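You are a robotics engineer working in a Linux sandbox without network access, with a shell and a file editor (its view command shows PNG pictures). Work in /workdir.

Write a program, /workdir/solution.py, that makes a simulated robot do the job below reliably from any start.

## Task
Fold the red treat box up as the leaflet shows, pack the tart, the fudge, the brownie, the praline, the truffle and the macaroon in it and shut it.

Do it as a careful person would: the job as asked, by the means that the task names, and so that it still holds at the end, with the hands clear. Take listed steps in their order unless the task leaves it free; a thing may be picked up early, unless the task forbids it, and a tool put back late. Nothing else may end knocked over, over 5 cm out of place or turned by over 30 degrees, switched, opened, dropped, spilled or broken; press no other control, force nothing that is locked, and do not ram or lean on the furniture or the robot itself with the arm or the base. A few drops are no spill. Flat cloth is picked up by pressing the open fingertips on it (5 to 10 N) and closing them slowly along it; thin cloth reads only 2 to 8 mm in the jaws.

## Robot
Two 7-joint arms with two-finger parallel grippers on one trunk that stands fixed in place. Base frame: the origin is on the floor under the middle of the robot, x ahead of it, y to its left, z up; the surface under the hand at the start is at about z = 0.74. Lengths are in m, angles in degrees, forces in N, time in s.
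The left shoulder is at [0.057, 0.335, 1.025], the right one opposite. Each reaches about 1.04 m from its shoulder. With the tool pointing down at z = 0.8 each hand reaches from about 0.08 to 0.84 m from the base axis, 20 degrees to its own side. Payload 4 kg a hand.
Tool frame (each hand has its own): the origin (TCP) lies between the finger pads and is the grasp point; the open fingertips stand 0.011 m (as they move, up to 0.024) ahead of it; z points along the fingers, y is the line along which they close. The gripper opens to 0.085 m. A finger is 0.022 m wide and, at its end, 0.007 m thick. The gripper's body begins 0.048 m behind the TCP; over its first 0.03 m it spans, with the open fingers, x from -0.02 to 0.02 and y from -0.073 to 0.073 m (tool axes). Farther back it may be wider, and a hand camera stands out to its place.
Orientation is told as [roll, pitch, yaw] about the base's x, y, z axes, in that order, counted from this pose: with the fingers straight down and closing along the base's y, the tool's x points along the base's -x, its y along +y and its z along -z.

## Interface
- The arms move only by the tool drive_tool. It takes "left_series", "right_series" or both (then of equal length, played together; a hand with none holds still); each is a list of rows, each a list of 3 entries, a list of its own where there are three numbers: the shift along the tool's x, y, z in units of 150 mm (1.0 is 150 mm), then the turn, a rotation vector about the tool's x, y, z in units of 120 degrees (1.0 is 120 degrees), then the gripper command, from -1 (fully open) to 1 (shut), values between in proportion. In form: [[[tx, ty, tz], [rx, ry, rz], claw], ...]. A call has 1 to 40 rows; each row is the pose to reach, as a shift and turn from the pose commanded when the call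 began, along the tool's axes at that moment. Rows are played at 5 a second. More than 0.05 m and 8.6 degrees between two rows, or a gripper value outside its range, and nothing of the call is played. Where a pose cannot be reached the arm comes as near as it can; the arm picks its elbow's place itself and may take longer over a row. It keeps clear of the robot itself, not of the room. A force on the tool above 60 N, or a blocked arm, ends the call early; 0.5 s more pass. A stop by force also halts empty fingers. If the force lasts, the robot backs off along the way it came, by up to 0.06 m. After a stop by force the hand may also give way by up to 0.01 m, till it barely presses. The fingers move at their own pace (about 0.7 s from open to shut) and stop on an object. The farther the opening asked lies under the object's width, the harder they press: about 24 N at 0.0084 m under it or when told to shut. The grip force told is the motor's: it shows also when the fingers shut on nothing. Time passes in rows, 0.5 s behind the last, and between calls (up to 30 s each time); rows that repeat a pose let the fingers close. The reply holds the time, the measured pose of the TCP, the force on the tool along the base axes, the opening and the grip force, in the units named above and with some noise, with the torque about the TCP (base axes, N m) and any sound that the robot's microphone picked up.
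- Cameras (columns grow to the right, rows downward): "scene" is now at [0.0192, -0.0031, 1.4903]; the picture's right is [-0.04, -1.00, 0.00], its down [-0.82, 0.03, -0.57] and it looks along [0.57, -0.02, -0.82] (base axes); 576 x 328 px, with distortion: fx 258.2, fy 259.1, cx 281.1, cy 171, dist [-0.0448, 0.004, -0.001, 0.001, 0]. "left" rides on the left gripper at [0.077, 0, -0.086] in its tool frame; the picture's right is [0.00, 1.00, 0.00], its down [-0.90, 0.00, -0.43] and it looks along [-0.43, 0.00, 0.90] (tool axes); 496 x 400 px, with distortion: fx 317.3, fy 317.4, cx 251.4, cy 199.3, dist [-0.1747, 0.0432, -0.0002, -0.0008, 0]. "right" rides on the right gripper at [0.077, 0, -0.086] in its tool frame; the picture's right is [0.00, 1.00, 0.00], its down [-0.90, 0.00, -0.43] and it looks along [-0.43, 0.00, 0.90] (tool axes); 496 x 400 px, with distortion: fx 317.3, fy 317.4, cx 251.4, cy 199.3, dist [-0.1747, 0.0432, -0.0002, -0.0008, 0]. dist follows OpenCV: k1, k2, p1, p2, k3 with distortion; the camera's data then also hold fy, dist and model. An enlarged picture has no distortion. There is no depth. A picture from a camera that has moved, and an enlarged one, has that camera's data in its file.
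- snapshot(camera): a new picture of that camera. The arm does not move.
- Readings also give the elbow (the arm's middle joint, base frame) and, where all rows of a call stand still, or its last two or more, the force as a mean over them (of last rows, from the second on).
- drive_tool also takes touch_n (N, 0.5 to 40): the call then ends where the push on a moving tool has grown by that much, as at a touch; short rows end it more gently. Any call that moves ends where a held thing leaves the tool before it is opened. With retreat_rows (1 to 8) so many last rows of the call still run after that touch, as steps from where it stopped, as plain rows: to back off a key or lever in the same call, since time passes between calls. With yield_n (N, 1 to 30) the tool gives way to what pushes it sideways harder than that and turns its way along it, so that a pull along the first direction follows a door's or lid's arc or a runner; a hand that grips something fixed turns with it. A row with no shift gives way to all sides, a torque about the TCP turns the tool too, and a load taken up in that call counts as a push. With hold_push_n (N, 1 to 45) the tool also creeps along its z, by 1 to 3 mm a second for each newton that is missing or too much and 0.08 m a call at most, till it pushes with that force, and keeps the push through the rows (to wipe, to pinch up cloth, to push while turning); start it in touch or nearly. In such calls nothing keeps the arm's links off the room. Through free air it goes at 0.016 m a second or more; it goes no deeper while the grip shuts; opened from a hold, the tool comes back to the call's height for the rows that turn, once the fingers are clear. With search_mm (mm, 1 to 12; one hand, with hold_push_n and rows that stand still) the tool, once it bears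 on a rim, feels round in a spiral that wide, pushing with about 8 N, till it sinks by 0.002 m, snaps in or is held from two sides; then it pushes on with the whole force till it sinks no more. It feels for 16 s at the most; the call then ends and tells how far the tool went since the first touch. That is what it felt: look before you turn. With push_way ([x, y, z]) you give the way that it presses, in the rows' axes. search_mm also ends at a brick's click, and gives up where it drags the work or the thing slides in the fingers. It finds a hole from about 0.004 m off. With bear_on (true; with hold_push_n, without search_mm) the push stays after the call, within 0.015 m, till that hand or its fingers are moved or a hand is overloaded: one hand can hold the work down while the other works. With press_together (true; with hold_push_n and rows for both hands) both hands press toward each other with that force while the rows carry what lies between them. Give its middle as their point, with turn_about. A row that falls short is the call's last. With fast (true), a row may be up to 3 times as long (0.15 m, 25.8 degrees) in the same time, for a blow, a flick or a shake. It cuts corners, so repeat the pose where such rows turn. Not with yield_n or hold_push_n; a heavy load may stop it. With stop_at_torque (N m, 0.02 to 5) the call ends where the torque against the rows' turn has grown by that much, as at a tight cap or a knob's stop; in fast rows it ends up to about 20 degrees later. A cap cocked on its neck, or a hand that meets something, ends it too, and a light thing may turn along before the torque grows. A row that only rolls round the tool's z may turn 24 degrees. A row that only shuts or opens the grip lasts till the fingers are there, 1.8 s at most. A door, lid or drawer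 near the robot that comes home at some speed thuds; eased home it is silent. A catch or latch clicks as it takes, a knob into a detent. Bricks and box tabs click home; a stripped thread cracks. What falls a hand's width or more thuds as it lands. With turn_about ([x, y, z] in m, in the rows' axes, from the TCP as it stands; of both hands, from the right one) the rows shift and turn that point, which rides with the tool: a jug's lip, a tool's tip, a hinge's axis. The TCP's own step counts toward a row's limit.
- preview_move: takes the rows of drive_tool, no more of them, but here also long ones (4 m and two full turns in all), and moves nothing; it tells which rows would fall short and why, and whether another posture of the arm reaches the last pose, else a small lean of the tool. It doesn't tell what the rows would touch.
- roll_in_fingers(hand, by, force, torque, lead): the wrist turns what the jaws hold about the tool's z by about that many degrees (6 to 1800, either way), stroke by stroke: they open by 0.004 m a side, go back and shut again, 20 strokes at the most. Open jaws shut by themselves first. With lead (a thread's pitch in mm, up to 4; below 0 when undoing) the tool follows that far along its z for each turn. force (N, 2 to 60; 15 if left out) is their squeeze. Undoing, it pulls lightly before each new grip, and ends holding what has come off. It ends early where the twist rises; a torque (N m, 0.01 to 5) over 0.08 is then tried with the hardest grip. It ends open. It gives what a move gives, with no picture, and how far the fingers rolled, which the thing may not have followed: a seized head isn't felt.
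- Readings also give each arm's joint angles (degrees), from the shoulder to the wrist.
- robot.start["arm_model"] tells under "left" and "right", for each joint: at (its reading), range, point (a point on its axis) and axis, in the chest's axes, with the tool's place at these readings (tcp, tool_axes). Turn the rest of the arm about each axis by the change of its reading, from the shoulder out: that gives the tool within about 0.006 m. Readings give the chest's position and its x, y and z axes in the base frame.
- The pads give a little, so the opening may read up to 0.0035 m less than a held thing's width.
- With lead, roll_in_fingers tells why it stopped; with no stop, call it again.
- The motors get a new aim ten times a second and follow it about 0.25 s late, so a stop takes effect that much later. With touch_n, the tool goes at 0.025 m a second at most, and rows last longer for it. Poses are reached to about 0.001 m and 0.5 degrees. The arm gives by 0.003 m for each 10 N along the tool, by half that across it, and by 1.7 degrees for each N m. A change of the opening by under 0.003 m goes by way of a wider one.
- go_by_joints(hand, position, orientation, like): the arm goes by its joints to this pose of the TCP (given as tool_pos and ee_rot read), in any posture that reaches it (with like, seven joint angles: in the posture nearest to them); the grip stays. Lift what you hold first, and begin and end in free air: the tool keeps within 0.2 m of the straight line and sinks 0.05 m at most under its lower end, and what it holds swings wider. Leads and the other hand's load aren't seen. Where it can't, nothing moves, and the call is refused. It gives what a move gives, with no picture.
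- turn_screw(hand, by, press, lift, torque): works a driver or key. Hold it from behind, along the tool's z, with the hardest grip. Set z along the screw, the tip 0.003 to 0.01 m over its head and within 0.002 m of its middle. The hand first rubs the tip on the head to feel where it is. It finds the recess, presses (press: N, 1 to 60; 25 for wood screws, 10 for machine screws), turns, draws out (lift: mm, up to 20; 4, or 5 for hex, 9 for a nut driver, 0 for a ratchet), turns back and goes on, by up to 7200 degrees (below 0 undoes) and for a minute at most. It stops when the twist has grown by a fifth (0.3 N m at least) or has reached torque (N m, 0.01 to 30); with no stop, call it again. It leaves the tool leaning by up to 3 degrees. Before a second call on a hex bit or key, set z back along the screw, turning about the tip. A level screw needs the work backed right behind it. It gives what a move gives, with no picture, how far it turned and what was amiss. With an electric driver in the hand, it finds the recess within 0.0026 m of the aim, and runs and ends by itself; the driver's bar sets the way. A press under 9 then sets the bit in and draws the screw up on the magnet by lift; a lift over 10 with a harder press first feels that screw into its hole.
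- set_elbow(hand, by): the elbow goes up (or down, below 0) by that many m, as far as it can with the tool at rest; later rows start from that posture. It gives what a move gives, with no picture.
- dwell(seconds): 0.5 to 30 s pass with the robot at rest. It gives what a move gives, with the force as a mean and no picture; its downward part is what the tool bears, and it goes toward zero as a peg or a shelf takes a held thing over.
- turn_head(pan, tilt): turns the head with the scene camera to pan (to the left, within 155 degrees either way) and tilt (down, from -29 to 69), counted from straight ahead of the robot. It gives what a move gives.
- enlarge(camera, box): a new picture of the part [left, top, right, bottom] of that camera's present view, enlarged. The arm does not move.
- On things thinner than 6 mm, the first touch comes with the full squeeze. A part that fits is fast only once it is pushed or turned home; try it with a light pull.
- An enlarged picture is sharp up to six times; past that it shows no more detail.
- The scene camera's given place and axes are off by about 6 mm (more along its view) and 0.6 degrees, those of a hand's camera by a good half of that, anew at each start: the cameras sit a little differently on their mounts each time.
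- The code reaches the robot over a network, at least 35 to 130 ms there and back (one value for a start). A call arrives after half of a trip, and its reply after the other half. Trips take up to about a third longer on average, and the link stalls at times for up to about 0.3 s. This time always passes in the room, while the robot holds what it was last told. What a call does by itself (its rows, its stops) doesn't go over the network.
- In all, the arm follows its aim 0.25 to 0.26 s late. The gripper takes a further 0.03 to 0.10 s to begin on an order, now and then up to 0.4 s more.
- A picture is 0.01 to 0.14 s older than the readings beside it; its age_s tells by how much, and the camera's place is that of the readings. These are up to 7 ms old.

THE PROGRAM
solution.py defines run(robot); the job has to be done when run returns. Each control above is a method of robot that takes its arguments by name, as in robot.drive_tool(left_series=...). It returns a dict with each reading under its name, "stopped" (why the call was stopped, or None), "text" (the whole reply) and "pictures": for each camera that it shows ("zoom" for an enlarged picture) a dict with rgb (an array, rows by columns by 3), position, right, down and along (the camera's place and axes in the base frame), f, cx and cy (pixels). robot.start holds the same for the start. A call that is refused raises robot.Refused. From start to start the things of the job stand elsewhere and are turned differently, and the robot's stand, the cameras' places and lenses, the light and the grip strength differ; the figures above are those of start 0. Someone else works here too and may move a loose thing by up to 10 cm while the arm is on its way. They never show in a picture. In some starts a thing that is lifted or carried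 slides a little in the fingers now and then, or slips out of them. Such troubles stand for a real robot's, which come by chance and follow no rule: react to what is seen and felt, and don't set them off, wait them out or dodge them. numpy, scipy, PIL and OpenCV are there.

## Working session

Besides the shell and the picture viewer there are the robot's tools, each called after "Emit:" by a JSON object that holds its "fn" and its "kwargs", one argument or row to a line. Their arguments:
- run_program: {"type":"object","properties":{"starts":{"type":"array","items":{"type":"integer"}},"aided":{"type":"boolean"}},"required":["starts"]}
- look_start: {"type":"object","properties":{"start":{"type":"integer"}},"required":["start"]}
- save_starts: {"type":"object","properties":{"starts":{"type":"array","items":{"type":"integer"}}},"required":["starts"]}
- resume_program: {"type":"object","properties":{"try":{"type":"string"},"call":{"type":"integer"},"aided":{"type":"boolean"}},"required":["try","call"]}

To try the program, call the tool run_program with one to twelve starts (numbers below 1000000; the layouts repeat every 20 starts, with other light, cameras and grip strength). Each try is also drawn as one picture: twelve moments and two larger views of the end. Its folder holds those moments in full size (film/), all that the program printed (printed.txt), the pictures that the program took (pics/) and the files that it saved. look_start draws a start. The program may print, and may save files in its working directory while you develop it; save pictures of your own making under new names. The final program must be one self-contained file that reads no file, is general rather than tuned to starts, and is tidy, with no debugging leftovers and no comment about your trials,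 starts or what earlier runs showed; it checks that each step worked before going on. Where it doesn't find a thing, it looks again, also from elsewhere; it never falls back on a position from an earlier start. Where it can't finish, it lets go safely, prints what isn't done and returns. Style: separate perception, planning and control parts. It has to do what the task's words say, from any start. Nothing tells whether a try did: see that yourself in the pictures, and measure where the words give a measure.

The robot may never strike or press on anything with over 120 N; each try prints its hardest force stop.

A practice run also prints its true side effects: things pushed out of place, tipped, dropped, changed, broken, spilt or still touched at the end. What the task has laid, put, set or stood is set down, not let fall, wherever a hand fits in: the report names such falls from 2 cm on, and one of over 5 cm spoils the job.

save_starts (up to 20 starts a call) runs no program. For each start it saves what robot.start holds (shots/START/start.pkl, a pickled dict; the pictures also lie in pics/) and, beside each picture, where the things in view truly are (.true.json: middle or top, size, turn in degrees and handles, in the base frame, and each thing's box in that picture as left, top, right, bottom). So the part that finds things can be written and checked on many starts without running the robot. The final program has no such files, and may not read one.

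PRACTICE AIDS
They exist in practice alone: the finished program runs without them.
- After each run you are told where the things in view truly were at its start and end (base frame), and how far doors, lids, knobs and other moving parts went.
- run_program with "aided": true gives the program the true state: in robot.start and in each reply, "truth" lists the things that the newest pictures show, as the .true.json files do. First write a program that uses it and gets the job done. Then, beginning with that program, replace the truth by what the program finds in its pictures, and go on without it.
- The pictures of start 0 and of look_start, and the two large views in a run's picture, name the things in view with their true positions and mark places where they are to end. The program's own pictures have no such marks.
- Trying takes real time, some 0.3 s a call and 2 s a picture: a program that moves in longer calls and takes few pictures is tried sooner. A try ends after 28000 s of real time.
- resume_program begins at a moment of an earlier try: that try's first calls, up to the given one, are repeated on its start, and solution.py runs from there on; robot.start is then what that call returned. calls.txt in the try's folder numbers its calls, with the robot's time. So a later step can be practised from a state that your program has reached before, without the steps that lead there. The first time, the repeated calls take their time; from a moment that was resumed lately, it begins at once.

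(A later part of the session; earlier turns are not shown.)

Emit:
{"fn": "run_program", "kwargs": {
  "starts": [152,153,154,155,156,157,158,159,160,161,162,163]
}}

```text
start 152: the program ran to its end; ended at 580 s after 354 calls; force stops 0; side effects: none; picture: runs/090_start152/film.png
truly, at the start (base frame, m): red treat box middle [0.507, -0.091, 0.741], turned 152.0 degrees; tart middle [0.516, 0.359, 0.749], turned -73.0 degrees; red treat box inside top [0.506, -0.093, 0.743], turned 152.0 degrees; fudge middle [0.674, 0.292, 0.749], turned -149.0 degrees; brownie middle [0.608, 0.174, 0.749], turned 109.0 degrees; praline middle [0.44, 0.22, 0.748], turned -169.0 degrees; truffle middle [0.734, 0.188, 0.753], turned 169.0 degrees; macaroon middle [0.422, 0.339, 0.752], turned 120.0 degrees; red treat box right side middle [0.402, -0.036, 0.741], turned to 0.0 degrees (shut 90.0, open 0.0); red treat box right front ear middle [0.459, 0.073, 0.741], turned to -0.0 degrees (shut 90.0, open 0.0); red treat box front wall middle [0.565, 0.019, 0.741], turned to -0.0 degrees (shut 90.0, open 0.0); red treat box wall top middle [0.579, 0.046, 0.741], turned to -0.0 degrees (shut 90.0, open 0.0); red treat box right back ear middle [0.344, -0.144, 0.741], turned to 0.0 degrees (shut 90.0, open 0.0); red treat box back wall middle [0.449, -0.201, 0.741], turned to -0.0 degrees (shut 90.0, open 0.0); red treat box inner wall middle [0.593, 0.073, 0.741], turned to -0.0 degrees (shut 90.0, open 0.0); red treat box left side middle [0.612, -0.147, 0.741], turned to -0.0 degrees (shut 90.0, open 0.0)
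truly, at the end (base frame, m): red treat box middle [0.522, -0.06, 0.741], turned -180.0 degrees; tart middle [0.469, -0.037, 0.752], turned -73.0 degrees; red treat box inside top [0.522, -0.062, 0.743], turned -180.0 degrees; fudge middle [0.47, -0.096, 0.752], turned -179.0 degrees; brownie middle [0.524, -0.034, 0.752], turned 90.0 degrees; praline middle [0.578, -0.037, 0.751], turned -168.0 degrees; truffle middle [0.574, -0.095, 0.756], turned 169.0 degrees; macaroon middle [0.522, -0.094, 0.755], turned 121.0 degrees; red treat box wall top middle [0.521, 0.034, 0.797], turned to 80.9 degrees (shut 90.0, open 0.0); red treat box front wall middle [0.521, 0.037, 0.769], turned to 89.6 degrees (shut 90.0, open 0.0); red treat box lid flap middle [0.521, 0.025, 0.778], turned to 88.7 degrees (shut 90.0, open 0.0); red treat box inner wall middle [0.521, 0.03, 0.77], turned to 98.2 degrees (shut 90.0, open 0.0); red treat box left front ear middle [0.583, 0.034, 0.769], turned to 89.6 degrees (shut 90.0, open 0.0); red treat box right lid wing middle [0.434, -0.064, 0.777], turned to 88.6 degrees (shut 90.0, open 0.0); red treat box right side middle [0.43, -0.061, 0.769], turned to 89.5 degrees (shut 90.0, open 0.0); red treat box lid middle [0.522, -0.067, 0.799], turned to 90.9 degrees (shut 90.0, open 0.0)
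truly, parts that move: red treat box right side turns from 90 (shut) to 0 (open) degrees: 0 at the start, 0 to 158.4 on the way, 89.5 at the end; red treat box right front ear turns from 90 (shut) to 0 (open) degrees: -0 at the start, -68.6 to 160.7 on the way, 89.6 at the end; red treat box front wall turns from 90 (shut) to 0 (open) degrees: -0 at the start, -0.1 to 90.5 on the way, 89.6 at the end; red treat box wall top turns from 90 (shut) to 0 (open) degrees: -0 at the start, -0.3 to 96.9 on the way, 80.9 at the end; red treat box right back ear turns from 90 (shut) to 0 (open) degrees: 0 at the start, -68.6 to 160.8 on the way, 89.5 at the end; red treat box back wall turns from 90 (shut) to 0 (open) degrees: -0 at the start, -0.1 to 90.5 on the way, 87.6 at the end; red treat box inner wall turns from 90 (shut) to 0 (open) degrees: -0 at the start, -0 to 109.2 on the way, 98.2 at the end; red treat box left side turns from 90 (shut) to 0 (open) degrees: -0 at the start, -0 to 159.7 on the way, 89.7 at the end
The box is folded, packed and shut.

start 153: the program ran to its end; ended at 540 s after 330 calls; force stops 0; side effects: none; picture: runs/090_start153/film.png
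truly, at the start (base frame, m): red treat box middle [0.416, -0.112, 0.741], turned -163.0 degrees; tart middle [0.362, 0.128, 0.749], turned -61.0 degrees; red treat box inside top [0.416, -0.113, 0.743], turned -163.0 degrees; fudge middle [0.394, 0.351, 0.749], turned 64.0 degrees; brownie middle [0.332, 0.207, 0.749], turned 86.0 degrees; praline middle [0.455, 0.156, 0.748], turned 147.0 degrees; truffle middle [0.527, 0.245, 0.753], turned 43.0 degrees; macaroon middle [0.541, 0.163, 0.752], turned 62.0 degrees; red treat box front wall middle [0.379, 0.007, 0.741], turned to -0.0 degrees (shut 90.0, open 0.0); red treat box wall top middle [0.37, 0.037, 0.741], turned to -0.0 degrees (shut 90.0, open 0.0); red treat box inner wall middle [0.361, 0.066, 0.741], turned to -0.0 degrees (shut 90.0, open 0.0); red treat box right front ear middle [0.266, -0.029, 0.741], turned to -0.0 degrees (shut 90.0, open 0.0); red treat box left front ear middle [0.494, 0.04, 0.741], turned to -0.0 degrees (shut 90.0, open 0.0); red treat box right side middle [0.302, -0.147, 0.741], turned to 0.0 degrees (shut 90.0, open 0.0); red treat box left side middle [0.53, -0.077, 0.741], turned to 0.0 degrees (shut 90.0, open 0.0); red treat box back wall middle [0.452, -0.231, 0.741], turned to -0.0 degrees (shut 90.0, open 0.0)
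truly, at the end (base frame, m): red treat box middle [0.452, -0.117, 0.741], turned -177.0 degrees; tart middle [0.399, -0.097, 0.752], turned -59.0 degrees; red treat box inside top [0.452, -0.119, 0.743], turned -177.0 degrees; fudge middle [0.403, -0.156, 0.752], turned 2.0 degrees; brownie middle [0.453, -0.09, 0.752], turned 92.0 degrees; praline middle [0.505, -0.093, 0.751], turned 149.0 degrees; truffle middle [0.509, -0.153, 0.756], turned 46.0 degrees; macaroon middle [0.454, -0.153, 0.755], turned 65.0 degrees; red treat box wall top middle [0.448, -0.024, 0.797], turned to 81.3 degrees (shut 90.0, open 0.0); red treat box front wall middle [0.448, -0.021, 0.769], turned to 89.6 degrees (shut 90.0, open 0.0); red treat box right front ear middle [0.386, -0.027, 0.769], turned to 89.6 degrees (shut 90.0, open 0.0); red treat box lid flap middle [0.448, -0.032, 0.777], turned to 88.3 degrees (shut 90.0, open 0.0); red treat box inner wall middle [0.448, -0.028, 0.77], turned to 97.9 degrees (shut 90.0, open 0.0); red treat box left front ear middle [0.51, -0.021, 0.769], turned to 89.6 degrees (shut 90.0, open 0.0); red treat box right back ear middle [0.394, -0.213, 0.769], turned to 89.5 degrees (shut 90.0, open 0.0); red treat box back wall middle [0.457, -0.215, 0.769], turned to 87.6 degrees (shut 90.0, open 0.0)
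truly, parts that move: red treat box front wall turns from 90 (shut) to 0 (open) degrees: -0 at the start, -0 to 90.5 on the way, 89.6 at the end; red treat box wall top turns from 90 (shut) to 0 (open) degrees: -0 at the start, -0.3 to 96.1 on the way, 81.3 at the end; red treat box inner wall turns from 90 (shut) to 0 (open) degrees: -0 at the start, -0 to 108.7 on the way, 97.9 at the end; red treat box right front ear turns from 90 (shut) to 0 (open) degrees: -0 at the start, -70.5 to 158.6 on the way, 89.6 at the end; red treat box left front ear turns from 90 (shut) to 0 (open) degrees: -0 at the start, -73.2 to 162.8 on the way, 89.6 at the end; red treat box right side turns from 90 (shut) to 0 (open) degrees: 0 at the start, 0 to 158.9 on the way, 89.5 at the end; red treat box left side turns from 90 (shut) to 0 (open) degrees: 0 at the start, 0 to 159.4 on the way, 89.5 at the end; red treat box back wall turns from 90 (shut) to 0 (open) degrees: -0 at the start, -0.1 to 90.5 on the way, 87.6 at the end
The box is folded, packed and shut.

start 154: the program ran to its end; ended at 634 s after 379 calls; force stops 0; side effects: none; picture: runs/090_start154/film.png
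truly, at the start (base frame, m): red treat box middle [0.404, -0.222, 0.741], turned -171.0 degrees; tart middle [0.553, 0.09, 0.749], turned 165.0 degrees; red treat box inside top [0.404, -0.224, 0.743], turned -171.0 degrees; fudge middle [0.326, 0.269, 0.749], turned 20.0 degrees; brownie middle [0.441, 0.135, 0.749], turned -101.0 degrees; praline middle [0.315, 0.196, 0.748], turned 144.0 degrees; truffle middle [0.564, 0.168, 0.753], turned 66.0 degrees; macaroon middle [0.35, 0.069, 0.752], turned 36.0 degrees; red treat box left front ear middle [0.502, -0.083, 0.741], turned to -0.0 degrees (shut 90.0, open 0.0); red treat box left side middle [0.521, -0.204, 0.741], turned to 0.0 degrees (shut 90.0, open 0.0); red treat box front wall middle [0.385, -0.099, 0.741], turned to -0.0 degrees (shut 90.0, open 0.0); red treat box wall top middle [0.38, -0.069, 0.741], turned to -0.0 degrees (shut 90.0, open 0.0); red treat box inner wall middle [0.375, -0.039, 0.741], turned to -0.0 degrees (shut 90.0, open 0.0); red treat box left back ear middle [0.54, -0.325, 0.741], turned to 0.0 degrees (shut 90.0, open 0.0); box leaflet middle [0.806, -0.233, 0.873], turned -81.0 degrees; red treat box back wall middle [0.423, -0.345, 0.741], turned to -0.0 degrees (shut 90.0, open 0.0)
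truly, at the end (base frame, m): red treat box middle [0.442, -0.13, 0.741], turned -176.0 degrees; tart middle [0.388, -0.11, 0.752], turned 169.0 degrees; red treat box inside top [0.442, -0.132, 0.743], turned -176.0 degrees; fudge middle [0.391, -0.168, 0.752], turned 4.0 degrees; brownie middle [0.443, -0.102, 0.752], turned -86.0 degrees; praline middle [0.496, -0.104, 0.751], turned 148.0 degrees; truffle middle [0.501, -0.163, 0.756], turned 72.0 degrees; macaroon middle [0.444, -0.168, 0.755], turned 81.0 degrees; red treat box wall top middle [0.435, -0.037, 0.797], turned to 82.8 degrees (shut 90.0, open 0.0); red treat box right back ear middle [0.387, -0.228, 0.769], turned to 89.5 degrees (shut 90.0, open 0.0); red treat box front wall middle [0.435, -0.034, 0.769], turned to 89.5 degrees (shut 90.0, open 0.0); red treat box back wall middle [0.449, -0.228, 0.769], turned to 87.7 degrees (shut 90.0, open 0.0); red treat box inner wall middle [0.435, -0.041, 0.77], turned to 96.4 degrees (shut 90.0, open 0.0); red treat box right front ear middle [0.373, -0.042, 0.769], turned to 89.6 degrees (shut 90.0, open 0.0); red treat box lid flap middle [0.436, -0.045, 0.774], turned to 87.5 degrees (shut 90.0, open 0.0); red treat box left back ear middle [0.511, -0.219, 0.769], turned to 89.5 degrees (shut 90.0, open 0.0)
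truly, parts that move: red treat box left front ear turns from 90 (shut) to 0 (open) degrees: -0 at the start, -71.8 to 155.7 on the way, 89.6 at the end; red treat box left side turns from 90 (shut) to 0 (open) degrees: 0 at the start, 0 to 159.3 on the way, 89.5 at the end; red treat box front wall turns from 90 (shut) to 0 (open) degrees: -0 at the start, -0 to 90.6 on the way, 89.5 at the end; red treat box wall top turns from 90 (shut) to 0 (open) degrees: -0 at the start, -0.2 to 97 on the way, 82.8 at the end; red treat box inner wall turns from 90 (shut) to 0 (open) degrees: -0 at the start, -0 to 109 on the way, 96.4 at the end; red treat box left back ear turns from 90 (shut) to 0 (open) degrees: 0 at the start, -71.8 to 163.2 on the way, 89.5 at the end; red treat box back wall turns from 90 (shut) to 0 (open) degrees: -0 at the start, -0.6 to 90.5 on the way, 87.7 at the end; red treat box right lid wing turns from 90 (shut) to 0 (open) degrees: 0 at the start, 0 to 153.3 on the way, 89.6 at the end
The box is folded, packed and shut.

start 155: the program ran to its end; ended at 629 s after 374 calls; force stops 0; side effects: none; picture: runs/090_start155/film.png
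truly, at the start (base frame, m): red treat box middle [0.467, -0.317, 0.741], turned 177.0 degrees; tart middle [0.311, 0.116, 0.749], turned 49.0 degrees; red treat box inside top [0.467, -0.319, 0.743], turned 177.0 degrees; fudge middle [0.425, -0.021, 0.749], turned -168.0 degrees; brownie middle [0.334, 0.256, 0.749], turned 165.0 degrees; praline middle [0.446, 0.192, 0.748], turned 165.0 degrees; truffle middle [0.655, 0.101, 0.753], turned 14.0 degrees; macaroon middle [0.64, 0.003, 0.752], turned -23.0 degrees; red treat box front wall middle [0.473, -0.193, 0.741], turned to -0.0 degrees (shut 90.0, open 0.0); red treat box wall top middle [0.475, -0.162, 0.741], turned to -0.0 degrees (shut 90.0, open 0.0); red treat box inner wall middle [0.476, -0.132, 0.741], turned to -0.0 degrees (shut 90.0, open 0.0); red treat box left front ear middle [0.592, -0.201, 0.741], turned to -0.0 degrees (shut 90.0, open 0.0); red treat box left side middle [0.587, -0.323, 0.741], turned to 0.0 degrees (shut 90.0, open 0.0); red treat box right front ear middle [0.354, -0.189, 0.741], turned to -0.0 degrees (shut 90.0, open 0.0); red treat box right side middle [0.348, -0.312, 0.741], turned to 0.0 degrees (shut 90.0, open 0.0); box leaflet middle [0.714, -0.35, 0.873], turned -95.0 degrees
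truly, at the end (base frame, m): red treat box middle [0.389, -0.204, 0.741], turned 179.0 degrees; tart middle [0.336, -0.18, 0.752], turned 49.0 degrees; red treat box inside top [0.389, -0.205, 0.743], turned 179.0 degrees; fudge middle [0.334, -0.239, 0.752], turned 180.0 degrees; brownie middle [0.392, -0.179, 0.752], turned 179.0 degrees; praline middle [0.442, -0.182, 0.751], turned 165.0 degrees; truffle middle [0.443, -0.24, 0.756], turned 7.0 degrees; macaroon middle [0.386, -0.237, 0.755], turned -25.0 degrees; red treat box back wall middle [0.388, -0.301, 0.769], turned to 87.6 degrees (shut 90.0, open 0.0); red treat box right back ear middle [0.325, -0.296, 0.769], turned to 89.5 degrees (shut 90.0, open 0.0); red treat box left back ear middle [0.45, -0.298, 0.769], turned to 89.5 degrees (shut 90.0, open 0.0); red treat box lid middle [0.389, -0.211, 0.798], turned to 91.4 degrees (shut 90.0, open 0.0); red treat box right lid wing middle [0.302, -0.206, 0.776], turned to 90.2 degrees (shut 90.0, open 0.0); red treat box right side middle [0.297, -0.203, 0.769], turned to 89.5 degrees (shut 90.0, open 0.0); red treat box left lid wing middle [0.476, -0.208, 0.776], turned to 89.4 degrees (shut 90.0, open 0.0)
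truly, parts that move: red treat box front wall turns from 90 (shut) to 0 (open) degrees: -0 at the start, -0 to 90.6 on the way, 89.6 at the end; red treat box wall top turns from 90 (shut) to 0 (open) degrees: -0 at the start, -0.3 to 80.4 on the way, 78.1 at the end; red treat box inner wall turns from 90 (shut) to 0 (open) degrees: -0 at the start, -0 to 125.3 on the way, 101 at the end; red treat box left front ear turns from 90 (shut) to 0 (open) degrees: -0 at the start, -68.7 to 158.2 on the way, 89.6 at the end; red treat box left side turns from 90 (shut) to 0 (open) degrees: 0 at the start, 0 to 158.3 on the way, 89.5 at the end; red treat box right front ear turns from 90 (shut) to 0 (open) degrees: -0 at the start, -66.2 to 160.4 on the way, 89.6 at the end; red treat box right side turns from 90 (shut) to 0 (open) degrees: 0 at the start, 0 to 157.7 on the way, 89.5 at the end; red treat box right lid wing turns from 90 (shut) to 0 (open) degrees: 0 at the start, 0 to 153.8 on the way, 90.2 at the end
The box is folded, packed and shut.

start 156: the program ran to its end; ended at 629 s after 384 calls; force stops 0; side effects: none; picture: runs/090_start156/film.png
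truly, at the start (base frame, m): red treat box middle [0.562, -0.22, 0.742], turned 162.0 degrees; tart middle [0.368, 0.104, 0.749], turned 157.0 degrees; red treat box inside top [0.561, -0.221, 0.743], turned 162.0 degrees; fudge middle [0.384, -0.058, 0.749], turned 59.0 degrees; brownie middle [0.493, 0.031, 0.749], turned -77.0 degrees; praline middle [0.528, 0.202, 0.748], turned 62.0 degrees; truffle middle [0.549, 0.091, 0.753], turned 176.0 degrees; macaroon middle [0.645, 0.111, 0.752], turned -15.0 degrees; red treat box right side middle [0.449, -0.182, 0.742], turned to -0.0 degrees (shut 90.0, open 0.0); red treat box right back ear middle [0.41, -0.298, 0.742], turned to 0.0 degrees (shut 90.0, open 0.0); red treat box back wall middle [0.522, -0.338, 0.742], turned to -0.0 degrees (shut 90.0, open 0.0); red treat box right front ear middle [0.488, -0.066, 0.741], turned to 0.0 degrees (shut 90.0, open 0.0); red treat box front wall middle [0.601, -0.102, 0.741], turned to 0.0 degrees (shut 90.0, open 0.0); red treat box left side middle [0.675, -0.258, 0.742], turned to 0.0 degrees (shut 90.0, open 0.0); red treat box left back ear middle [0.636, -0.374, 0.742], turned to 0.0 degrees (shut 90.0, open 0.0); red treat box wall top middle [0.611, -0.073, 0.741], turned to 0.0 degrees (shut 90.0, open 0.0)
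truly, at the end (base frame, m): red treat box middle [0.536, -0.174, 0.741], turned -180.0 degrees; tart middle [0.485, -0.151, 0.752], turned 156.0 degrees; red treat box inside top [0.536, -0.176, 0.743], turned -180.0 degrees; fudge middle [0.483, -0.209, 0.752], turned 0.0 degrees; brownie middle [0.537, -0.148, 0.752], turned -89.0 degrees; praline middle [0.591, -0.15, 0.751], turned 62.0 degrees; truffle middle [0.589, -0.211, 0.756], turned 177.0 degrees; macaroon middle [0.535, -0.211, 0.755], turned -16.0 degrees; red treat box right back ear middle [0.474, -0.268, 0.769], turned to 89.5 degrees (shut 90.0, open 0.0); red treat box back wall middle [0.536, -0.272, 0.769], turned to 87.6 degrees (shut 90.0, open 0.0)
truly, parts that move: red treat box right side turns from 90 (shut) to 0 (open) degrees: -0 at the start, -0 to 158.7 on the way, 89.5 at the end; red treat box right back ear turns from 90 (shut) to 0 (open) degrees: 0 at the start, -69.8 to 161.6 on the way, 89.5 at the end; red treat box back wall turns from 90 (shut) to 0 (open) degrees: -0 at the start, -0.5 to 90.5 on the way, 87.6 at the end; red treat box right front ear turns from 90 (shut) to 0 (open) degrees: 0 at the start, -69.9 to 157.9 on the way, 89.6 at the end; red treat box front wall turns from 90 (shut) to 0 (open) degrees: 0 at the start, 0 to 90.5 on the way, 89.5 at the end; red treat box left side turns from 90 (shut) to 0 (open) degrees: 0 at the start, 0 to 158.4 on the way, 89.5 at the end; red treat box left back ear turns from 90 (shut) to 0 (open) degrees: 0 at the start, -70.4 to 163.8 on the way, 89.5 at the end; red treat box wall top turns from 90 (shut) to 0 (open) degrees: 0 at the start, -0.4 to 96.9 on the way, 87.6 at the end
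The box is folded, packed and shut.

start 157: the program ran to its end; ended at 597 s after 354 calls; force stops 0; side effects: none; picture: runs/090_start157/film.png
truly, at the start (base frame, m): red treat box middle [0.527, -0.206, 0.741], turned -180.0 degrees; tart middle [0.404, 0.087, 0.749], turned 153.0 degrees; red treat box inside top [0.527, -0.208, 0.743], turned -180.0 degrees; fudge middle [0.56, 0.177, 0.749], turned -145.0 degrees; brownie middle [0.401, 0.225, 0.749], turned -163.0 degrees; praline middle [0.539, 0.277, 0.748], turned 130.0 degrees; truffle middle [0.619, 0.058, 0.753], turned -115.0 degrees; macaroon middle [0.625, 0.31, 0.752], turned 7.0 degrees; red treat box right side middle [0.408, -0.207, 0.741], turned to 0.0 degrees (shut 90.0, open 0.0); red treat box front wall middle [0.527, -0.082, 0.741], turned to -0.0 degrees (shut 90.0, open 0.0); red treat box back wall middle [0.528, -0.331, 0.741], turned to -0.0 degrees (shut 90.0, open 0.0); red treat box left side middle [0.647, -0.206, 0.741], turned to 0.0 degrees (shut 90.0, open 0.0); red treat box right front ear middle [0.408, -0.084, 0.741], turned to -0.0 degrees (shut 90.0, open 0.0); red treat box right back ear middle [0.409, -0.33, 0.741], turned to 0.0 degrees (shut 90.0, open 0.0); red treat box wall top middle [0.527, -0.051, 0.741], turned to -0.0 degrees (shut 90.0, open 0.0); red treat box inner wall middle [0.526, -0.021, 0.741], turned to -0.0 degrees (shut 90.0, open 0.0)
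truly, at the end (base frame, m): red treat box middle [0.49, -0.087, 0.741], turned 180.0 degrees; tart middle [0.438, -0.064, 0.752], turned 153.0 degrees; red treat box inside top [0.49, -0.089, 0.743], turned 180.0 degrees; fudge middle [0.438, -0.123, 0.752], turned 180.0 degrees; brownie middle [0.492, -0.062, 0.752], turned 180.0 degrees; praline middle [0.549, -0.062, 0.751], turned 130.0 degrees; truffle middle [0.543, -0.123, 0.756], turned -115.0 degrees; macaroon middle [0.488, -0.122, 0.755], turned 11.0 degrees; red treat box wall top middle [0.49, 0.006, 0.797], turned to 77.5 degrees (shut 90.0, open 0.0); red treat box front wall middle [0.49, 0.01, 0.769], turned to 89.6 degrees (shut 90.0, open 0.0); red treat box lid flap middle [0.49, -0.002, 0.777], turned to 88.4 degrees (shut 90.0, open 0.0); red treat box inner wall middle [0.49, 0.003, 0.771], turned to 101.6 degrees (shut 90.0, open 0.0); red treat box left front ear middle [0.553, 0.006, 0.769], turned to 89.6 degrees (shut 90.0, open 0.0)
truly, parts that move: red treat box right side turns from 90 (shut) to 0 (open) degrees: 0 at the start, 0 to 159.1 on the way, 89.5 at the end; red treat box front wall turns from 90 (shut) to 0 (open) degrees: -0 at the start, -0 to 90.5 on the way, 89.6 at the end; red treat box back wall turns from 90 (shut) to 0 (open) degrees: -0 at the start, -0.1 to 90.5 on the way, 87.6 at the end; red treat box left side turns from 90 (shut) to 0 (open) degrees: 0 at the start, 0 to 158.9 on the way, 89.5 at the end; red treat box right front ear turns from 90 (shut) to 0 (open) degrees: -0 at the start, -71.2 to 156.7 on the way, 89.6 at the end; red treat box right back ear turns from 90 (shut) to 0 (open) degrees: 0 at the start, -71.2 to 160.5 on the way, 89.5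 at the end; red treat box wall top turns from 90 (shut) to 0 (open) degrees: -0 at the start, -0.2 to 80.3 on the way, 77.5 at the end; red treat box inner wall turns from 90 (shut) to 0 (open) degrees: -0 at the start, -0 to 119.7 on the way, 101.6 at the end
The box is folded, packed and shut.

start 158: the program ran to its end; ended at 668 s after 378 calls; force stops 0; side effects: none; picture: runs/090_start158/film.png
truly, at the start (base frame, m): red treat box middle [0.605, -0.155, 0.741], turned -173.0 degrees; tart middle [0.768, 0.087, 0.749], turned 4.0 degrees; red treat box inside top [0.605, -0.156, 0.743], turned -173.0 degrees; fudge middle [0.638, 0.177, 0.749], turned 63.0 degrees; brownie middle [0.629, 0.271, 0.749], turned 29.0 degrees; praline middle [0.463, 0.261, 0.748], turned 153.0 degrees; truffle middle [0.567, 0.156, 0.753], turned -159.0 degrees; macaroon middle [0.485, 0.104, 0.752], turned 45.0 degrees; red treat box right front ear middle [0.472, -0.048, 0.741], turned to -0.0 degrees (shut 90.0, open 0.0); red treat box right side middle [0.487, -0.17, 0.741], turned to 0.0 degrees (shut 90.0, open 0.0); red treat box front wall middle [0.59, -0.031, 0.741], turned to -0.0 degrees (shut 90.0, open 0.0); red treat box wall top middle [0.586, -0.001, 0.741], turned to -0.0 degrees (shut 90.0, open 0.0); red treat box inner wall middle [0.582, 0.029, 0.741], turned to -0.0 degrees (shut 90.0, open 0.0); red treat box left front ear middle [0.708, -0.018, 0.741], turned to -0.0 degrees (shut 90.0, open 0.0); red treat box left side middle [0.723, -0.14, 0.741], turned to 0.0 degrees (shut 90.0, open 0.0); red treat box right back ear middle [0.503, -0.291, 0.741], turned to 0.0 degrees (shut 90.0, open 0.0)
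truly, at the end (base frame, m): red treat box middle [0.54, -0.05, 0.741], turned -178.0 degrees; tart middle [0.488, -0.027, 0.752], turned 27.0 degrees; red treat box inside top [0.54, -0.051, 0.743], turned -178.0 degrees; fudge middle [0.49, -0.088, 0.752], turned 2.0 degrees; brownie middle [0.535, -0.023, 0.752], turned 2.0 degrees; praline middle [0.597, -0.026, 0.751], turned 156.0 degrees; truffle middle [0.593, -0.087, 0.756], turned -156.0 degrees; macaroon middle [0.543, -0.085, 0.755], turned 85.0 degrees; red treat box wall top middle [0.536, 0.044, 0.797], turned to 74.6 degrees (shut 90.0, open 0.0); red treat box front wall middle [0.536, 0.047, 0.769], turned to 89.7 degrees (shut 90.0, open 0.0); red treat box lid flap middle [0.536, 0.035, 0.778], turned to 88.5 degrees (shut 90.0, open 0.0); red treat box inner wall middle [0.536, 0.04, 0.771], turned to 104.3 degrees (shut 90.0, open 0.0); red treat box right lid wing middle [0.453, -0.056, 0.777], turned to 89.3 degrees (shut 90.0, open 0.0); red treat box right side middle [0.448, -0.053, 0.769], turned to 89.5 degrees (shut 90.0, open 0.0); red treat box lid middle [0.54, -0.057, 0.799], turned to 91.1 degrees (shut 90.0, open 0.0)
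truly, parts that move: red treat box right front ear turns from 90 (shut) to 0 (open) degrees: -0 at the start, -70.5 to 157.1 on the way, 89.9 at the end; red treat box right side turns from 90 (shut) to 0 (open) degrees: 0 at the start, 0 to 158.9 on the way, 89.5 at the end; red treat box front wall turns from 90 (shut) to 0 (open) degrees: -0 at the start, -0 to 90.6 on the way, 89.7 at the end; red treat box wall top turns from 90 (shut) to 0 (open) degrees: -0 at the start, -0.3 to 81.5 on the way, 74.6 at the end; red treat box inner wall turns from 90 (shut) to 0 (open) degrees: -0 at the start, -0 to 133 on the way, 104.3 at the end; red treat box left front ear turns from 90 (shut) to 0 (open) degrees: -0 at the start, -72.7 to 164.2 on the way, 89.6 at the end; red treat box left side turns from 90 (shut) to 0 (open) degrees: 0 at the start, 0 to 159.3 on the way, 89.5 at the end; red treat box right back ear turns from 90 (shut) to 0 (open) degrees: 0 at the start, -70.5 to 155.2 on the way, 89.5 at the end
The box is folded, packed and shut.

start 159: the program ran to its end; ended at 572 s after 348 calls; force stops 0; side effects: none; picture: runs/090_start159/film.png
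truly, at the start (base frame, m): red treat box middle [0.45, -0.196, 0.741], turned -175.0 degrees; tart middle [0.289, 0.074, 0.749], turned 139.0 degrees; red treat box inside top [0.45, -0.197, 0.743], turned -175.0 degrees; fudge middle [0.551, 0.221, 0.749], turned -76.0 degrees; brownie middle [0.433, 0.107, 0.749], turned 62.0 degrees; praline middle [0.347, 0.179, 0.748], turned 87.0 degrees; truffle middle [0.259, 0.207, 0.753], turned -161.0 degrees; macaroon middle [0.376, 0.265, 0.752], turned -106.0 degrees; red treat box left front ear middle [0.557, -0.063, 0.741], turned to -0.0 degrees (shut 90.0, open 0.0); red treat box left side middle [0.568, -0.185, 0.741], turned to 0.0 degrees (shut 90.0, open 0.0); red treat box front wall middle [0.439, -0.072, 0.741], turned to -0.0 degrees (shut 90.0, open 0.0); red treat box wall top middle [0.436, -0.041, 0.741], turned to -0.0 degrees (shut 90.0, open 0.0); red treat box inner wall middle [0.433, -0.011, 0.741], turned to -0.0 degrees (shut 90.0, open 0.0); box leaflet middle [0.759, -0.26, 0.873], turned -95.0 degrees; red treat box right front ear middle [0.32, -0.084, 0.741], turned to -0.0 degrees (shut 90.0, open 0.0); red treat box left back ear middle [0.579, -0.307, 0.741], turned to 0.0 degrees (shut 90.0, open 0.0)
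truly, at the end (base frame, m): red treat box middle [0.429, -0.148, 0.741], turned -180.0 degrees; tart middle [0.374, -0.127, 0.752], turned 136.0 degrees; red treat box inside top [0.429, -0.15, 0.743], turned -180.0 degrees; fudge middle [0.383, -0.186, 0.752], turned 0.0 degrees; brownie middle [0.429, -0.123, 0.752], turned 90.0 degrees; praline middle [0.485, -0.124, 0.751], turned 87.0 degrees; truffle middle [0.485, -0.185, 0.756], turned -161.0 degrees; macaroon middle [0.429, -0.184, 0.755], turned -105.0 degrees; red treat box right back ear middle [0.367, -0.242, 0.769], turned to 89.5 degrees (shut 90.0, open 0.0); red treat box back wall middle [0.429, -0.246, 0.769], turned to 87.6 degrees (shut 90.0, open 0.0); red treat box wall top middle [0.428, -0.055, 0.797], turned to 80.6 degrees (shut 90.0, open 0.0); red treat box left back ear middle [0.492, -0.242, 0.769], turned to 89.5 degrees (shut 90.0, open 0.0); red treat box front wall middle [0.428, -0.052, 0.769], turned to 89.6 degrees (shut 90.0, open 0.0); red treat box right front ear middle [0.366, -0.055, 0.769], turned to 89.6 degrees (shut 90.0, open 0.0); red treat box inner wall middle [0.428, -0.059, 0.771], turned to 98.6 degrees (shut 90.0, open 0.0); red treat box lid flap middle [0.428, -0.063, 0.776], turned to 88.1 degrees (shut 90.0, open 0.0)
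truly, parts that move: red treat box left front ear turns from 90 (shut) to 0 (open) degrees: -0 at the start, -70.1 to 162.1 on the way, 89.6 at the end; red treat box left side turns from 90 (shut) to 0 (open) degrees: 0 at the start, 0 to 158.8 on the way, 89.6 at the end; red treat box front wall turns from 90 (shut) to 0 (open) degrees: -0 at the start, -0 to 90.5 on the way, 89.6 at the end; red treat box wall top turns from 90 (shut) to 0 (open) degrees: -0 at the start, -0.2 to 97.4 on the way, 80.6 at the end; red treat box inner wall turns from 90 (shut) to 0 (open) degrees: -0 at the start, -0 to 109.1 on the way, 98.6 at the end; red treat box right front ear turns from 90 (shut) to 0 (open) degrees: -0 at the start, -71.8 to 160.2 on the way, 89.6 at the end; red treat box left back ear turns from 90 (shut) to 0 (open) degrees: 0 at the start, -70 to 165.4 on the way, 89.5 at the end; red treat box right lid wing turns from 90 (shut) to 0 (open) degrees: 0 at the start, 0 to 154.6 on the way, 90.7 at the end
The box is folded, packed and shut.

start 160: the program ran to its end; ended at 614 s after 366 calls; force stops 0; side effects: none; picture: runs/090_start160/film.png
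truly, at the start (base frame, m): red treat box middle [0.538, -0.167, 0.741], turned 148.0 degrees; tart middle [0.471, 0.068, 0.749], turned 100.0 degrees; red treat box inside top [0.537, -0.169, 0.743], turned 148.0 degrees; fudge middle [0.695, 0.139, 0.749], turned 10.0 degrees; brownie middle [0.454, 0.295, 0.749], turned 28.0 degrees; praline middle [0.533, 0.162, 0.748], turned 84.0 degrees; truffle middle [0.615, 0.271, 0.753], turned 146.0 degrees; macaroon middle [0.462, 0.178, 0.752], turned 62.0 degrees; red treat box right side middle [0.436, -0.105, 0.741], turned to 0.0 degrees (shut 90.0, open 0.0); red treat box right front ear middle [0.501, 0.0, 0.741], turned to -0.0 degrees (shut 90.0, open 0.0); red treat box right back ear middle [0.373, -0.209, 0.741], turned to 0.0 degrees (shut 90.0, open 0.0); red treat box front wall middle [0.603, -0.061, 0.741], turned to -0.0 degrees (shut 90.0, open 0.0); red treat box back wall middle [0.473, -0.273, 0.741], turned to -0.0 degrees (shut 90.0, open 0.0); red treat box wall top middle [0.619, -0.035, 0.741], turned to -0.0 degrees (shut 90.0, open 0.0); red treat box inner wall middle [0.635, -0.009, 0.741], turned to -0.0 degrees (shut 90.0, open 0.0); red treat box left side middle [0.64, -0.229, 0.741], turned to -0.0 degrees (shut 90.0, open 0.0)
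truly, at the end (base frame, m): red treat box middle [0.527, -0.093, 0.741], turned 179.0 degrees; tart middle [0.477, -0.071, 0.752], turned 150.0 degrees; red treat box inside top [0.527, -0.095, 0.743], turned 179.0 degrees; fudge middle [0.475, -0.133, 0.752], turned -1.0 degrees; brownie middle [0.53, -0.069, 0.752], turned -1.0 degrees; praline middle [0.583, -0.071, 0.751], turned 83.0 degrees; truffle middle [0.579, -0.13, 0.756], turned 145.0 degrees; macaroon middle [0.527, -0.129, 0.755], turned 61.0 degrees; red treat box wall top middle [0.529, 0.0, 0.797], turned to 77.5 degrees (shut 90.0, open 0.0); red treat box front wall middle [0.529, 0.003, 0.769], turned to 89.6 degrees (shut 90.0, open 0.0); red treat box lid flap middle [0.529, -0.008, 0.78], turned to 88.9 degrees (shut 90.0, open 0.0); red treat box inner wall middle [0.529, -0.004, 0.771], turned to 101.6 degrees (shut 90.0, open 0.0); red treat box left front ear middle [0.591, -0.001, 0.769], turned to 89.6 degrees (shut 90.0, open 0.0)
truly, parts that move: red treat box right side turns from 90 (shut) to 0 (open) degrees: 0 at the start, 0 to 156.6 on the way, 89.5 at the end; red treat box right front ear turns from 90 (shut) to 0 (open) degrees: -0 at the start, -62.7 to 157.3 on the way, 89.6 at the end; red treat box right back ear turns from 90 (shut) to 0 (open) degrees: 0 at the start, -62.6 to 163.8 on the way, 89.5 at the end; red treat box front wall turns from 90 (shut) to 0 (open) degrees: -0 at the start, -0.1 to 90.5 on the way, 89.6 at the end; red treat box back wall turns from 90 (shut) to 0 (open) degrees: -0 at the start, -0.1 to 90.5 on the way, 87.6 at the end; red treat box wall top turns from 90 (shut) to 0 (open) degrees: -0 at the start, -0.6 to 80.6 on the way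, 77.5 at the end; red treat box inner wall turns from 90 (shut) to 0 (open) degrees: -0 at the start, -0 to 122.8 on the way, 101.6 at the end; red treat box left side turns from 90 (shut) to 0 (open) degrees: -0 at the start, -0 to 158 on the way, 89.5 at the end
The box is folded, packed and shut.

start 161: the program ran to its end; ended at 697 s after 435 calls; force stops 0; side effects: none; picture: runs/090_start161/film.png
truly, at the start (base frame, m): red treat box middle [0.593, -0.315, 0.741], turned 134.0 degrees; tart middle [0.579, -0.024, 0.749], turned -151.0 degrees; red treat box inside top [0.592, -0.316, 0.743], turned 134.0 degrees; fudge middle [0.484, -0.03, 0.749], turned -93.0 degrees; brownie middle [0.601, 0.083, 0.749], turned -140.0 degrees; praline middle [0.525, 0.28, 0.748], turned 69.0 degrees; truffle middle [0.72, 0.012, 0.753], turned 141.0 degrees; macaroon middle [0.687, 0.158, 0.752], turned -67.0 degrees; red treat box right side middle [0.51, -0.229, 0.741], turned to 0.0 degrees (shut 90.0, open 0.0); red treat box right back ear middle [0.422, -0.314, 0.741], turned to 0.0 degrees (shut 90.0, open 0.0); red treat box right front ear middle [0.599, -0.144, 0.741], turned to 0.0 degrees (shut 90.0, open 0.0); red treat box back wall middle [0.504, -0.401, 0.741], turned to -0.0 degrees (shut 90.0, open 0.0); red treat box right lid wing middle [0.34, -0.408, 0.741], turned to 0.0 degrees (shut 90.0, open 0.0); red treat box front wall middle [0.683, -0.228, 0.741], turned to -0.0 degrees (shut 90.0, open 0.0); red treat box wall top middle [0.705, -0.207, 0.741], turned to -0.0 degrees (shut 90.0, open 0.0); red treat box lid middle [0.418, -0.484, 0.741], turned to -0.0 degrees (shut 90.0, open 0.0)
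truly, at the end (base frame, m): red treat box middle [0.568, -0.191, 0.741], turned -175.0 degrees; tart middle [0.514, -0.174, 0.752], turned -148.0 degrees; red treat box inside top [0.569, -0.192, 0.743], turned -175.0 degrees; fudge middle [0.519, -0.234, 0.752], turned -175.0 degrees; brownie middle [0.567, -0.165, 0.752], turned -175.0 degrees; praline middle [0.622, -0.164, 0.751], turned 74.0 degrees; truffle middle [0.626, -0.223, 0.756], turned 147.0 degrees; macaroon middle [0.573, -0.227, 0.755], turned -62.0 degrees; red treat box right back ear middle [0.514, -0.289, 0.769], turned to 89.5 degrees (shut 90.0, open 0.0); red treat box back wall middle [0.577, -0.288, 0.769], turned to 87.6 degrees (shut 90.0, open 0.0)
truly, parts that move: red treat box right side turns from 90 (shut) to 0 (open) degrees: 0 at the start, 0 to 159.1 on the way, 89.7 at the end; red treat box right back ear turns from 90 (shut) to 0 (open) degrees: 0 at the start, -71.2 to 160.2 on the way, 89.5 at the end; red treat box right front ear turns from 90 (shut) to 0 (open) degrees: 0 at the start, -71.3 to 158.9 on the way, 89.6 at the end; red treat box back wall turns from 90 (shut) to 0 (open) degrees: -0 at the start, -0.1 to 90.4 on the way, 87.6 at the end; red treat box right lid wing turns from 90 (shut) to 0 (open) degrees: 0 at the start, 0 to 154.2 on the way, 90.6 at the end; red treat box front wall turns from 90 (shut) to 0 (open) degrees: -0 at the start, -0 to 90.5 on the way, 89.5 at the end; red treat box wall top turns from 90 (shut) to 0 (open) degrees: -0 at the start, -0.4 to 97.4 on the way, 81.7 at the end; red treat box lid turns from 90 (shut) to 0 (open) degrees: -0 at the start, -0.7 to 91.6 on the way, 91.4 at the end
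The box is folded, packed and shut.

start 162: the program ran to its end; ended at 591 s after 348 calls; force stops 0; side effects: none; picture: runs/090_start162/film.png
truly, at the start (base frame, m): red treat box middle [0.438, -0.171, 0.741], turned 160.0 degrees; tart middle [0.612, 0.185, 0.749], turned -154.0 degrees; red treat box inside top [0.437, -0.173, 0.743], turned 160.0 degrees; fudge middle [0.543, 0.307, 0.749], turned 85.0 degrees; brownie middle [0.453, 0.15, 0.749], turned -12.0 degrees; praline middle [0.466, 0.233, 0.748], turned 57.0 degrees; truffle middle [0.519, 0.098, 0.753], turned -57.0 degrees; macaroon middle [0.653, 0.094, 0.752], turned 38.0 degrees; red treat box left front ear middle [0.591, -0.096, 0.741], turned to -0.0 degrees (shut 90.0, open 0.0); red treat box front wall middle [0.48, -0.054, 0.741], turned to -0.0 degrees (shut 90.0, open 0.0); red treat box wall top middle [0.49, -0.025, 0.741], turned to -0.0 degrees (shut 90.0, open 0.0); red treat box left side middle [0.55, -0.211, 0.741], turned to 0.0 degrees (shut 90.0, open 0.0); red treat box inner wall middle [0.5, 0.004, 0.741], turned to -0.0 degrees (shut 90.0, open 0.0); box leaflet middle [0.778, -0.207, 0.873], turned -75.0 degrees; red treat box right front ear middle [0.367, -0.015, 0.741], turned to -0.0 degrees (shut 90.0, open 0.0); red treat box right side middle [0.325, -0.131, 0.741], turned to 0.0 degrees (shut 90.0, open 0.0)
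truly, at the end (base frame, m): red treat box middle [0.432, -0.146, 0.741], turned -180.0 degrees; tart middle [0.382, -0.124, 0.752], turned -154.0 degrees; red treat box inside top [0.432, -0.148, 0.743], turned -180.0 degrees; fudge middle [0.385, -0.186, 0.752], turned 0.0 degrees; brownie middle [0.435, -0.123, 0.752], turned 0.0 degrees; praline middle [0.487, -0.123, 0.751], turned 56.0 degrees; truffle middle [0.484, -0.183, 0.756], turned -57.0 degrees; macaroon middle [0.432, -0.184, 0.755], turned 37.0 degrees; red treat box right back ear middle [0.37, -0.24, 0.769], turned to 89.5 degrees (shut 90.0, open 0.0); red treat box back wall middle [0.432, -0.244, 0.769], turned to 87.6 degrees (shut 90.0, open 0.0); red treat box wall top middle [0.432, -0.053, 0.797], turned to 80.6 degrees (shut 90.0, open 0.0); red treat box left back ear middle [0.495, -0.239, 0.769], turned to 89.5 degrees (shut 90.0, open 0.0); red treat box front wall middle [0.432, -0.049, 0.769], turned to 89.6 degrees (shut 90.0, open 0.0); red treat box right front ear middle [0.369, -0.053, 0.769], turned to 89.6 degrees (shut 90.0, open 0.0); red treat box lid flap middle [0.432, -0.061, 0.777], turned to 88.3 degrees (shut 90.0, open 0.0); red treat box inner wall middle [0.432, -0.056, 0.771], turned to 98.6 degrees (shut 90.0, open 0.0)
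truly, parts that move: red treat box left front ear turns from 90 (shut) to 0 (open) degrees: -0 at the start, -71.9 to 162.4 on the way, 89.8 at the end; red treat box front wall turns from 90 (shut) to 0 (open) degrees: -0 at the start, -0 to 90.5 on the way, 89.6 at the end; red treat box wall top turns from 90 (shut) to 0 (open) degrees: -0 at the start, -0.2 to 96.9 on the way, 80.6 at the end; red treat box left side turns from 90 (shut) to 0 (open) degrees: 0 at the start, 0 to 159.2 on the way, 89.5 at the end; red treat box inner wall turns from 90 (shut) to 0 (open) degrees: -0 at the start, -0 to 109.8 on the way, 98.6 at the end; red treat box right front ear turns from 90 (shut) to 0 (open) degrees: -0 at the start, -67.7 to 162.9 on the way, 89.6 at the end; red treat box right side turns from 90 (shut) to 0 (open) degrees: 0 at the start, 0 to 158.2 on the way, 89.5 at the end; red treat box lid flap turns from 90 (shut) to 0 (open) degrees: 0 at the start, 0 to 140.6 on the way, 88.3 at the end
The box is folded, packed and shut.

start 163: the program ran to its end; ended at 648 s after 392 calls; force stops 0; side effects: none; picture: runs/090_start163/film.png
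truly, at the start (base frame, m): red treat box middle [0.548, -0.241, 0.741], turned 155.0 degrees; tart middle [0.509, 0.318, 0.749], turned 100.0 degrees; red treat box inside top [0.548, -0.243, 0.743], turned 155.0 degrees; fudge middle [0.434, 0.185, 0.749], turned -109.0 degrees; brownie middle [0.426, 0.322, 0.749], turned 40.0 degrees; praline middle [0.623, 0.183, 0.748], turned 153.0 degrees; truffle middle [0.466, 0.045, 0.753], turned 161.0 degrees; macaroon middle [0.57, 0.085, 0.752], turned -174.0 degrees; red treat box right front ear middle [0.491, -0.08, 0.741], turned to -0.0 degrees (shut 90.0, open 0.0); red treat box right side middle [0.44, -0.191, 0.741], turned to 0.0 degrees (shut 90.0, open 0.0); red treat box front wall middle [0.6, -0.128, 0.741], turned to -0.0 degrees (shut 90.0, open 0.0); red treat box wall top middle [0.613, -0.1, 0.741], turned to -0.0 degrees (shut 90.0, open 0.0); red treat box inner wall middle [0.626, -0.072, 0.741], turned to -0.0 degrees (shut 90.0, open 0.0); red treat box right back ear middle [0.389, -0.303, 0.741], turned to 0.0 degrees (shut 90.0, open 0.0); red treat box left front ear middle [0.708, -0.179, 0.741], turned to -0.0 degrees (shut 90.0, open 0.0); red treat box back wall middle [0.497, -0.354, 0.741], turned to -0.0 degrees (shut 90.0, open 0.0)
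truly, at the end (base frame, m): red treat box middle [0.542, -0.116, 0.741], turned 177.0 degrees; tart middle [0.49, -0.089, 0.752], turned 100.0 degrees; red treat box inside top [0.542, -0.117, 0.743], turned 177.0 degrees; fudge middle [0.49, -0.149, 0.752], turned 177.0 degrees; brownie middle [0.545, -0.089, 0.752], turned -3.0 degrees; praline middle [0.598, -0.096, 0.751], turned 150.0 degrees; truffle middle [0.594, -0.153, 0.756], turned 158.0 degrees; macaroon middle [0.54, -0.15, 0.755], turned -177.0 degrees; red treat box right front ear middle [0.484, -0.019, 0.769], turned to 89.6 degrees (shut 90.0, open 0.0); red treat box wall top middle [0.546, -0.022, 0.797], turned to 81.5 degrees (shut 90.0, open 0.0); red treat box front wall middle [0.546, -0.019, 0.769], turned to 89.5 degrees (shut 90.0, open 0.0); red treat box inner wall middle [0.546, -0.026, 0.77], turned to 97.7 degrees (shut 90.0, open 0.0); red treat box lid flap middle [0.546, -0.031, 0.773], turned to 87.4 degrees (shut 90.0, open 0.0); red treat box right back ear middle [0.475, -0.206, 0.769], turned to 89.5 degrees (shut 90.0, open 0.0)
truly, parts that move: red treat box right front ear turns from 90 (shut) to 0 (open) degrees: -0 at the start, -69.8 to 161.7 on the way, 89.6 at the end; red treat box right side turns from 90 (shut) to 0 (open) degrees: 0 at the start, 0 to 158.7 on the way, 89.5 at the end; red treat box front wall turns from 90 (shut) to 0 (open) degrees: -0 at the start, -0 to 90.5 on the way, 89.5 at the end; red treat box wall top turns from 90 (shut) to 0 (open) degrees: -0 at the start, -0.3 to 96.8 on the way, 81.5 at the end; red treat box inner wall turns from 90 (shut) to 0 (open) degrees: -0 at the start, -0 to 108.8 on the way, 97.7 at the end; red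 treat box right back ear turns from 90 (shut) to 0 (open) degrees: 0 at the start, -69.8 to 162.2 on the way, 89.5 at the end; red treat box left front ear turns from 90 (shut) to 0 (open) degrees: -0 at the start, -71.7 to 163 on the way, 89.6 at the end; red treat box back wall turns from 90 (shut) to 0 (open) degrees: -0 at the start, -0.1 to 90.5 on the way, 87.7 at the end
The box is folded, packed and shut.
```

```bash
cd /workdir; cmp solution.py my/solution_090.py && echo same; cat my/ends.py; python3 my/ends.py 090; ls runs/090_start152 | head -20
```

```text
same
import sys, glob, numpy as np
from PIL import Image, ImageDraw
ds = sorted(glob.glob(f'/workdir/runs/{sys.argv[1]}_start*'))
W, H = 400, 300
m = Image.new('RGB', (W*4, H*((len(ds)+3)//4)))
for i, d in enumerate(ds):
    z = sorted(p for p in glob.glob(d + '/pics/*.png') if 'zoom' in p)[-1]
    im = Image.open(z).convert('RGB'); im.thumbnail((W, H)); ImageDraw.Draw(im).text((4, 4), d.split('start')[-1], fill='yellow')
    m.paste(im, (i % 4 * W, i // 4 * H))
m.save('/workdir/my/m1.png')
calls.txt
film
film.png
pics
printed.txt
solution.py
```

View /workdir/my/m1.png

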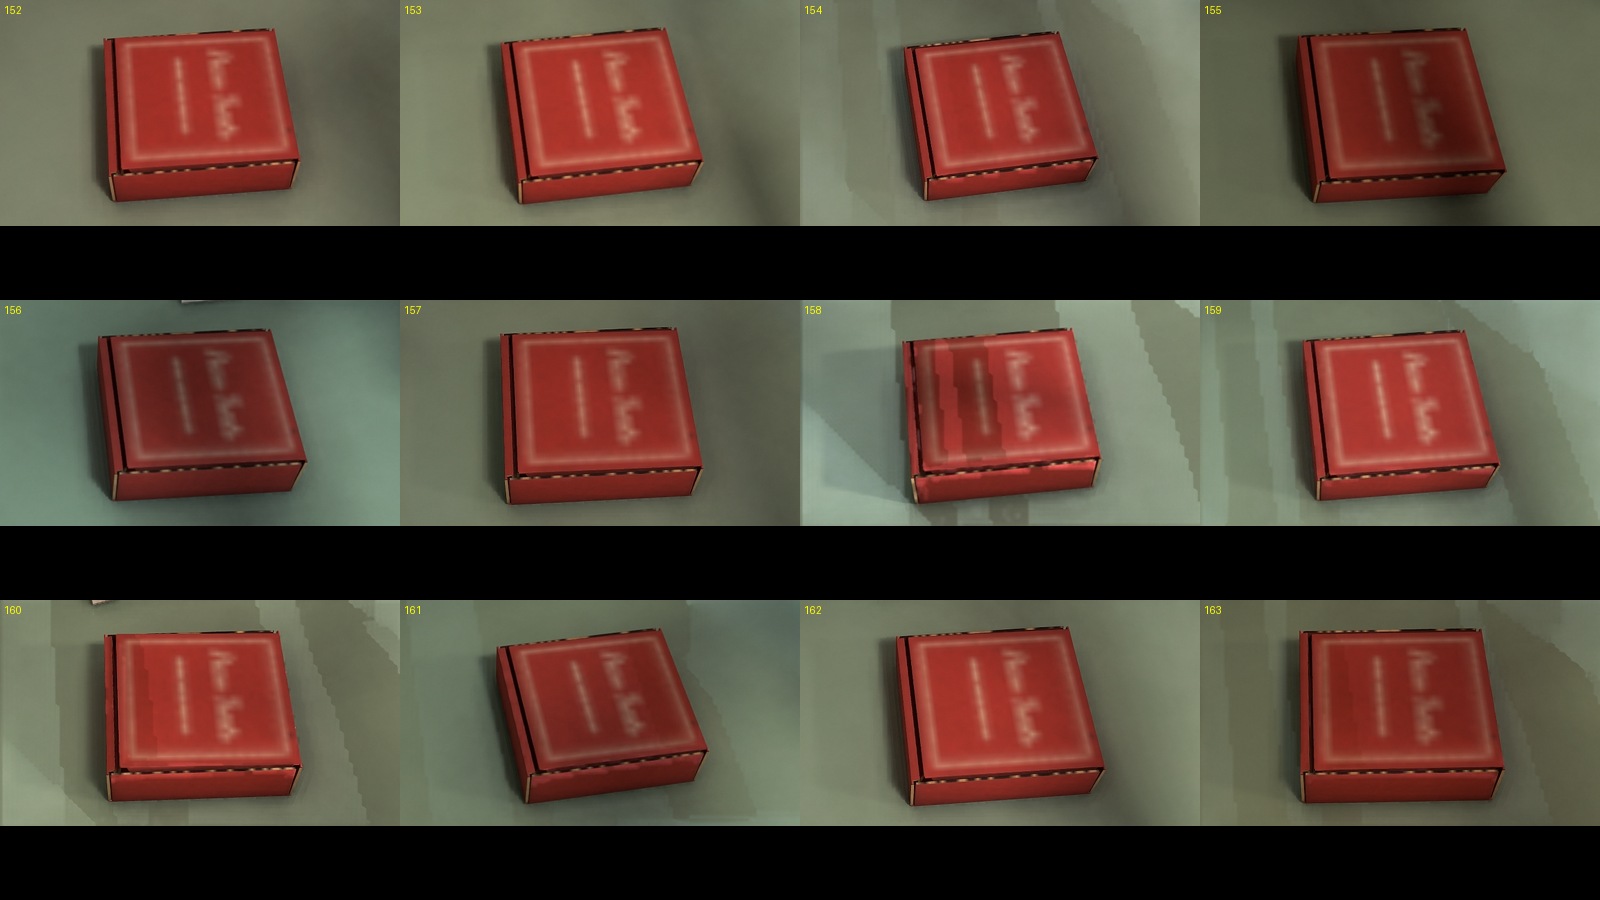

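```bash
cd /workdir; for d in runs/090_start*; do echo "$d: $(cat $d/printed.txt | tr '\n' '|')"; done; grep -il "thud\|left the tool\|slip" runs/090_start*/calls.txt; head -5 runs/090_start152/calls.txt
```

```text
runs/090_start152: The box is folded, packed and shut.|
runs/090_start153: The box is folded, packed and shut.|
runs/090_start154: The box is folded, packed and shut.|
runs/090_start155: The box is folded, packed and shut.|
runs/090_start156: The box is folded, packed and shut.|
runs/090_start157: The box is folded, packed and shut.|
runs/090_start158: The box is folded, packed and shut.|
runs/090_start159: The box is folded, packed and shut.|
runs/090_start160: The box is folded, packed and shut.|
runs/090_start161: The box is folded, packed and shut.|
runs/090_start162: The box is folded, packed and shut.|
runs/090_start163: The box is folded, packed and shut.|
1 5.8 s go_by_joints
2 14.4 s go_by_joints
3 15.7 s turn_head
4 15.7 s snapshot
5 16.2 s enlarge
```

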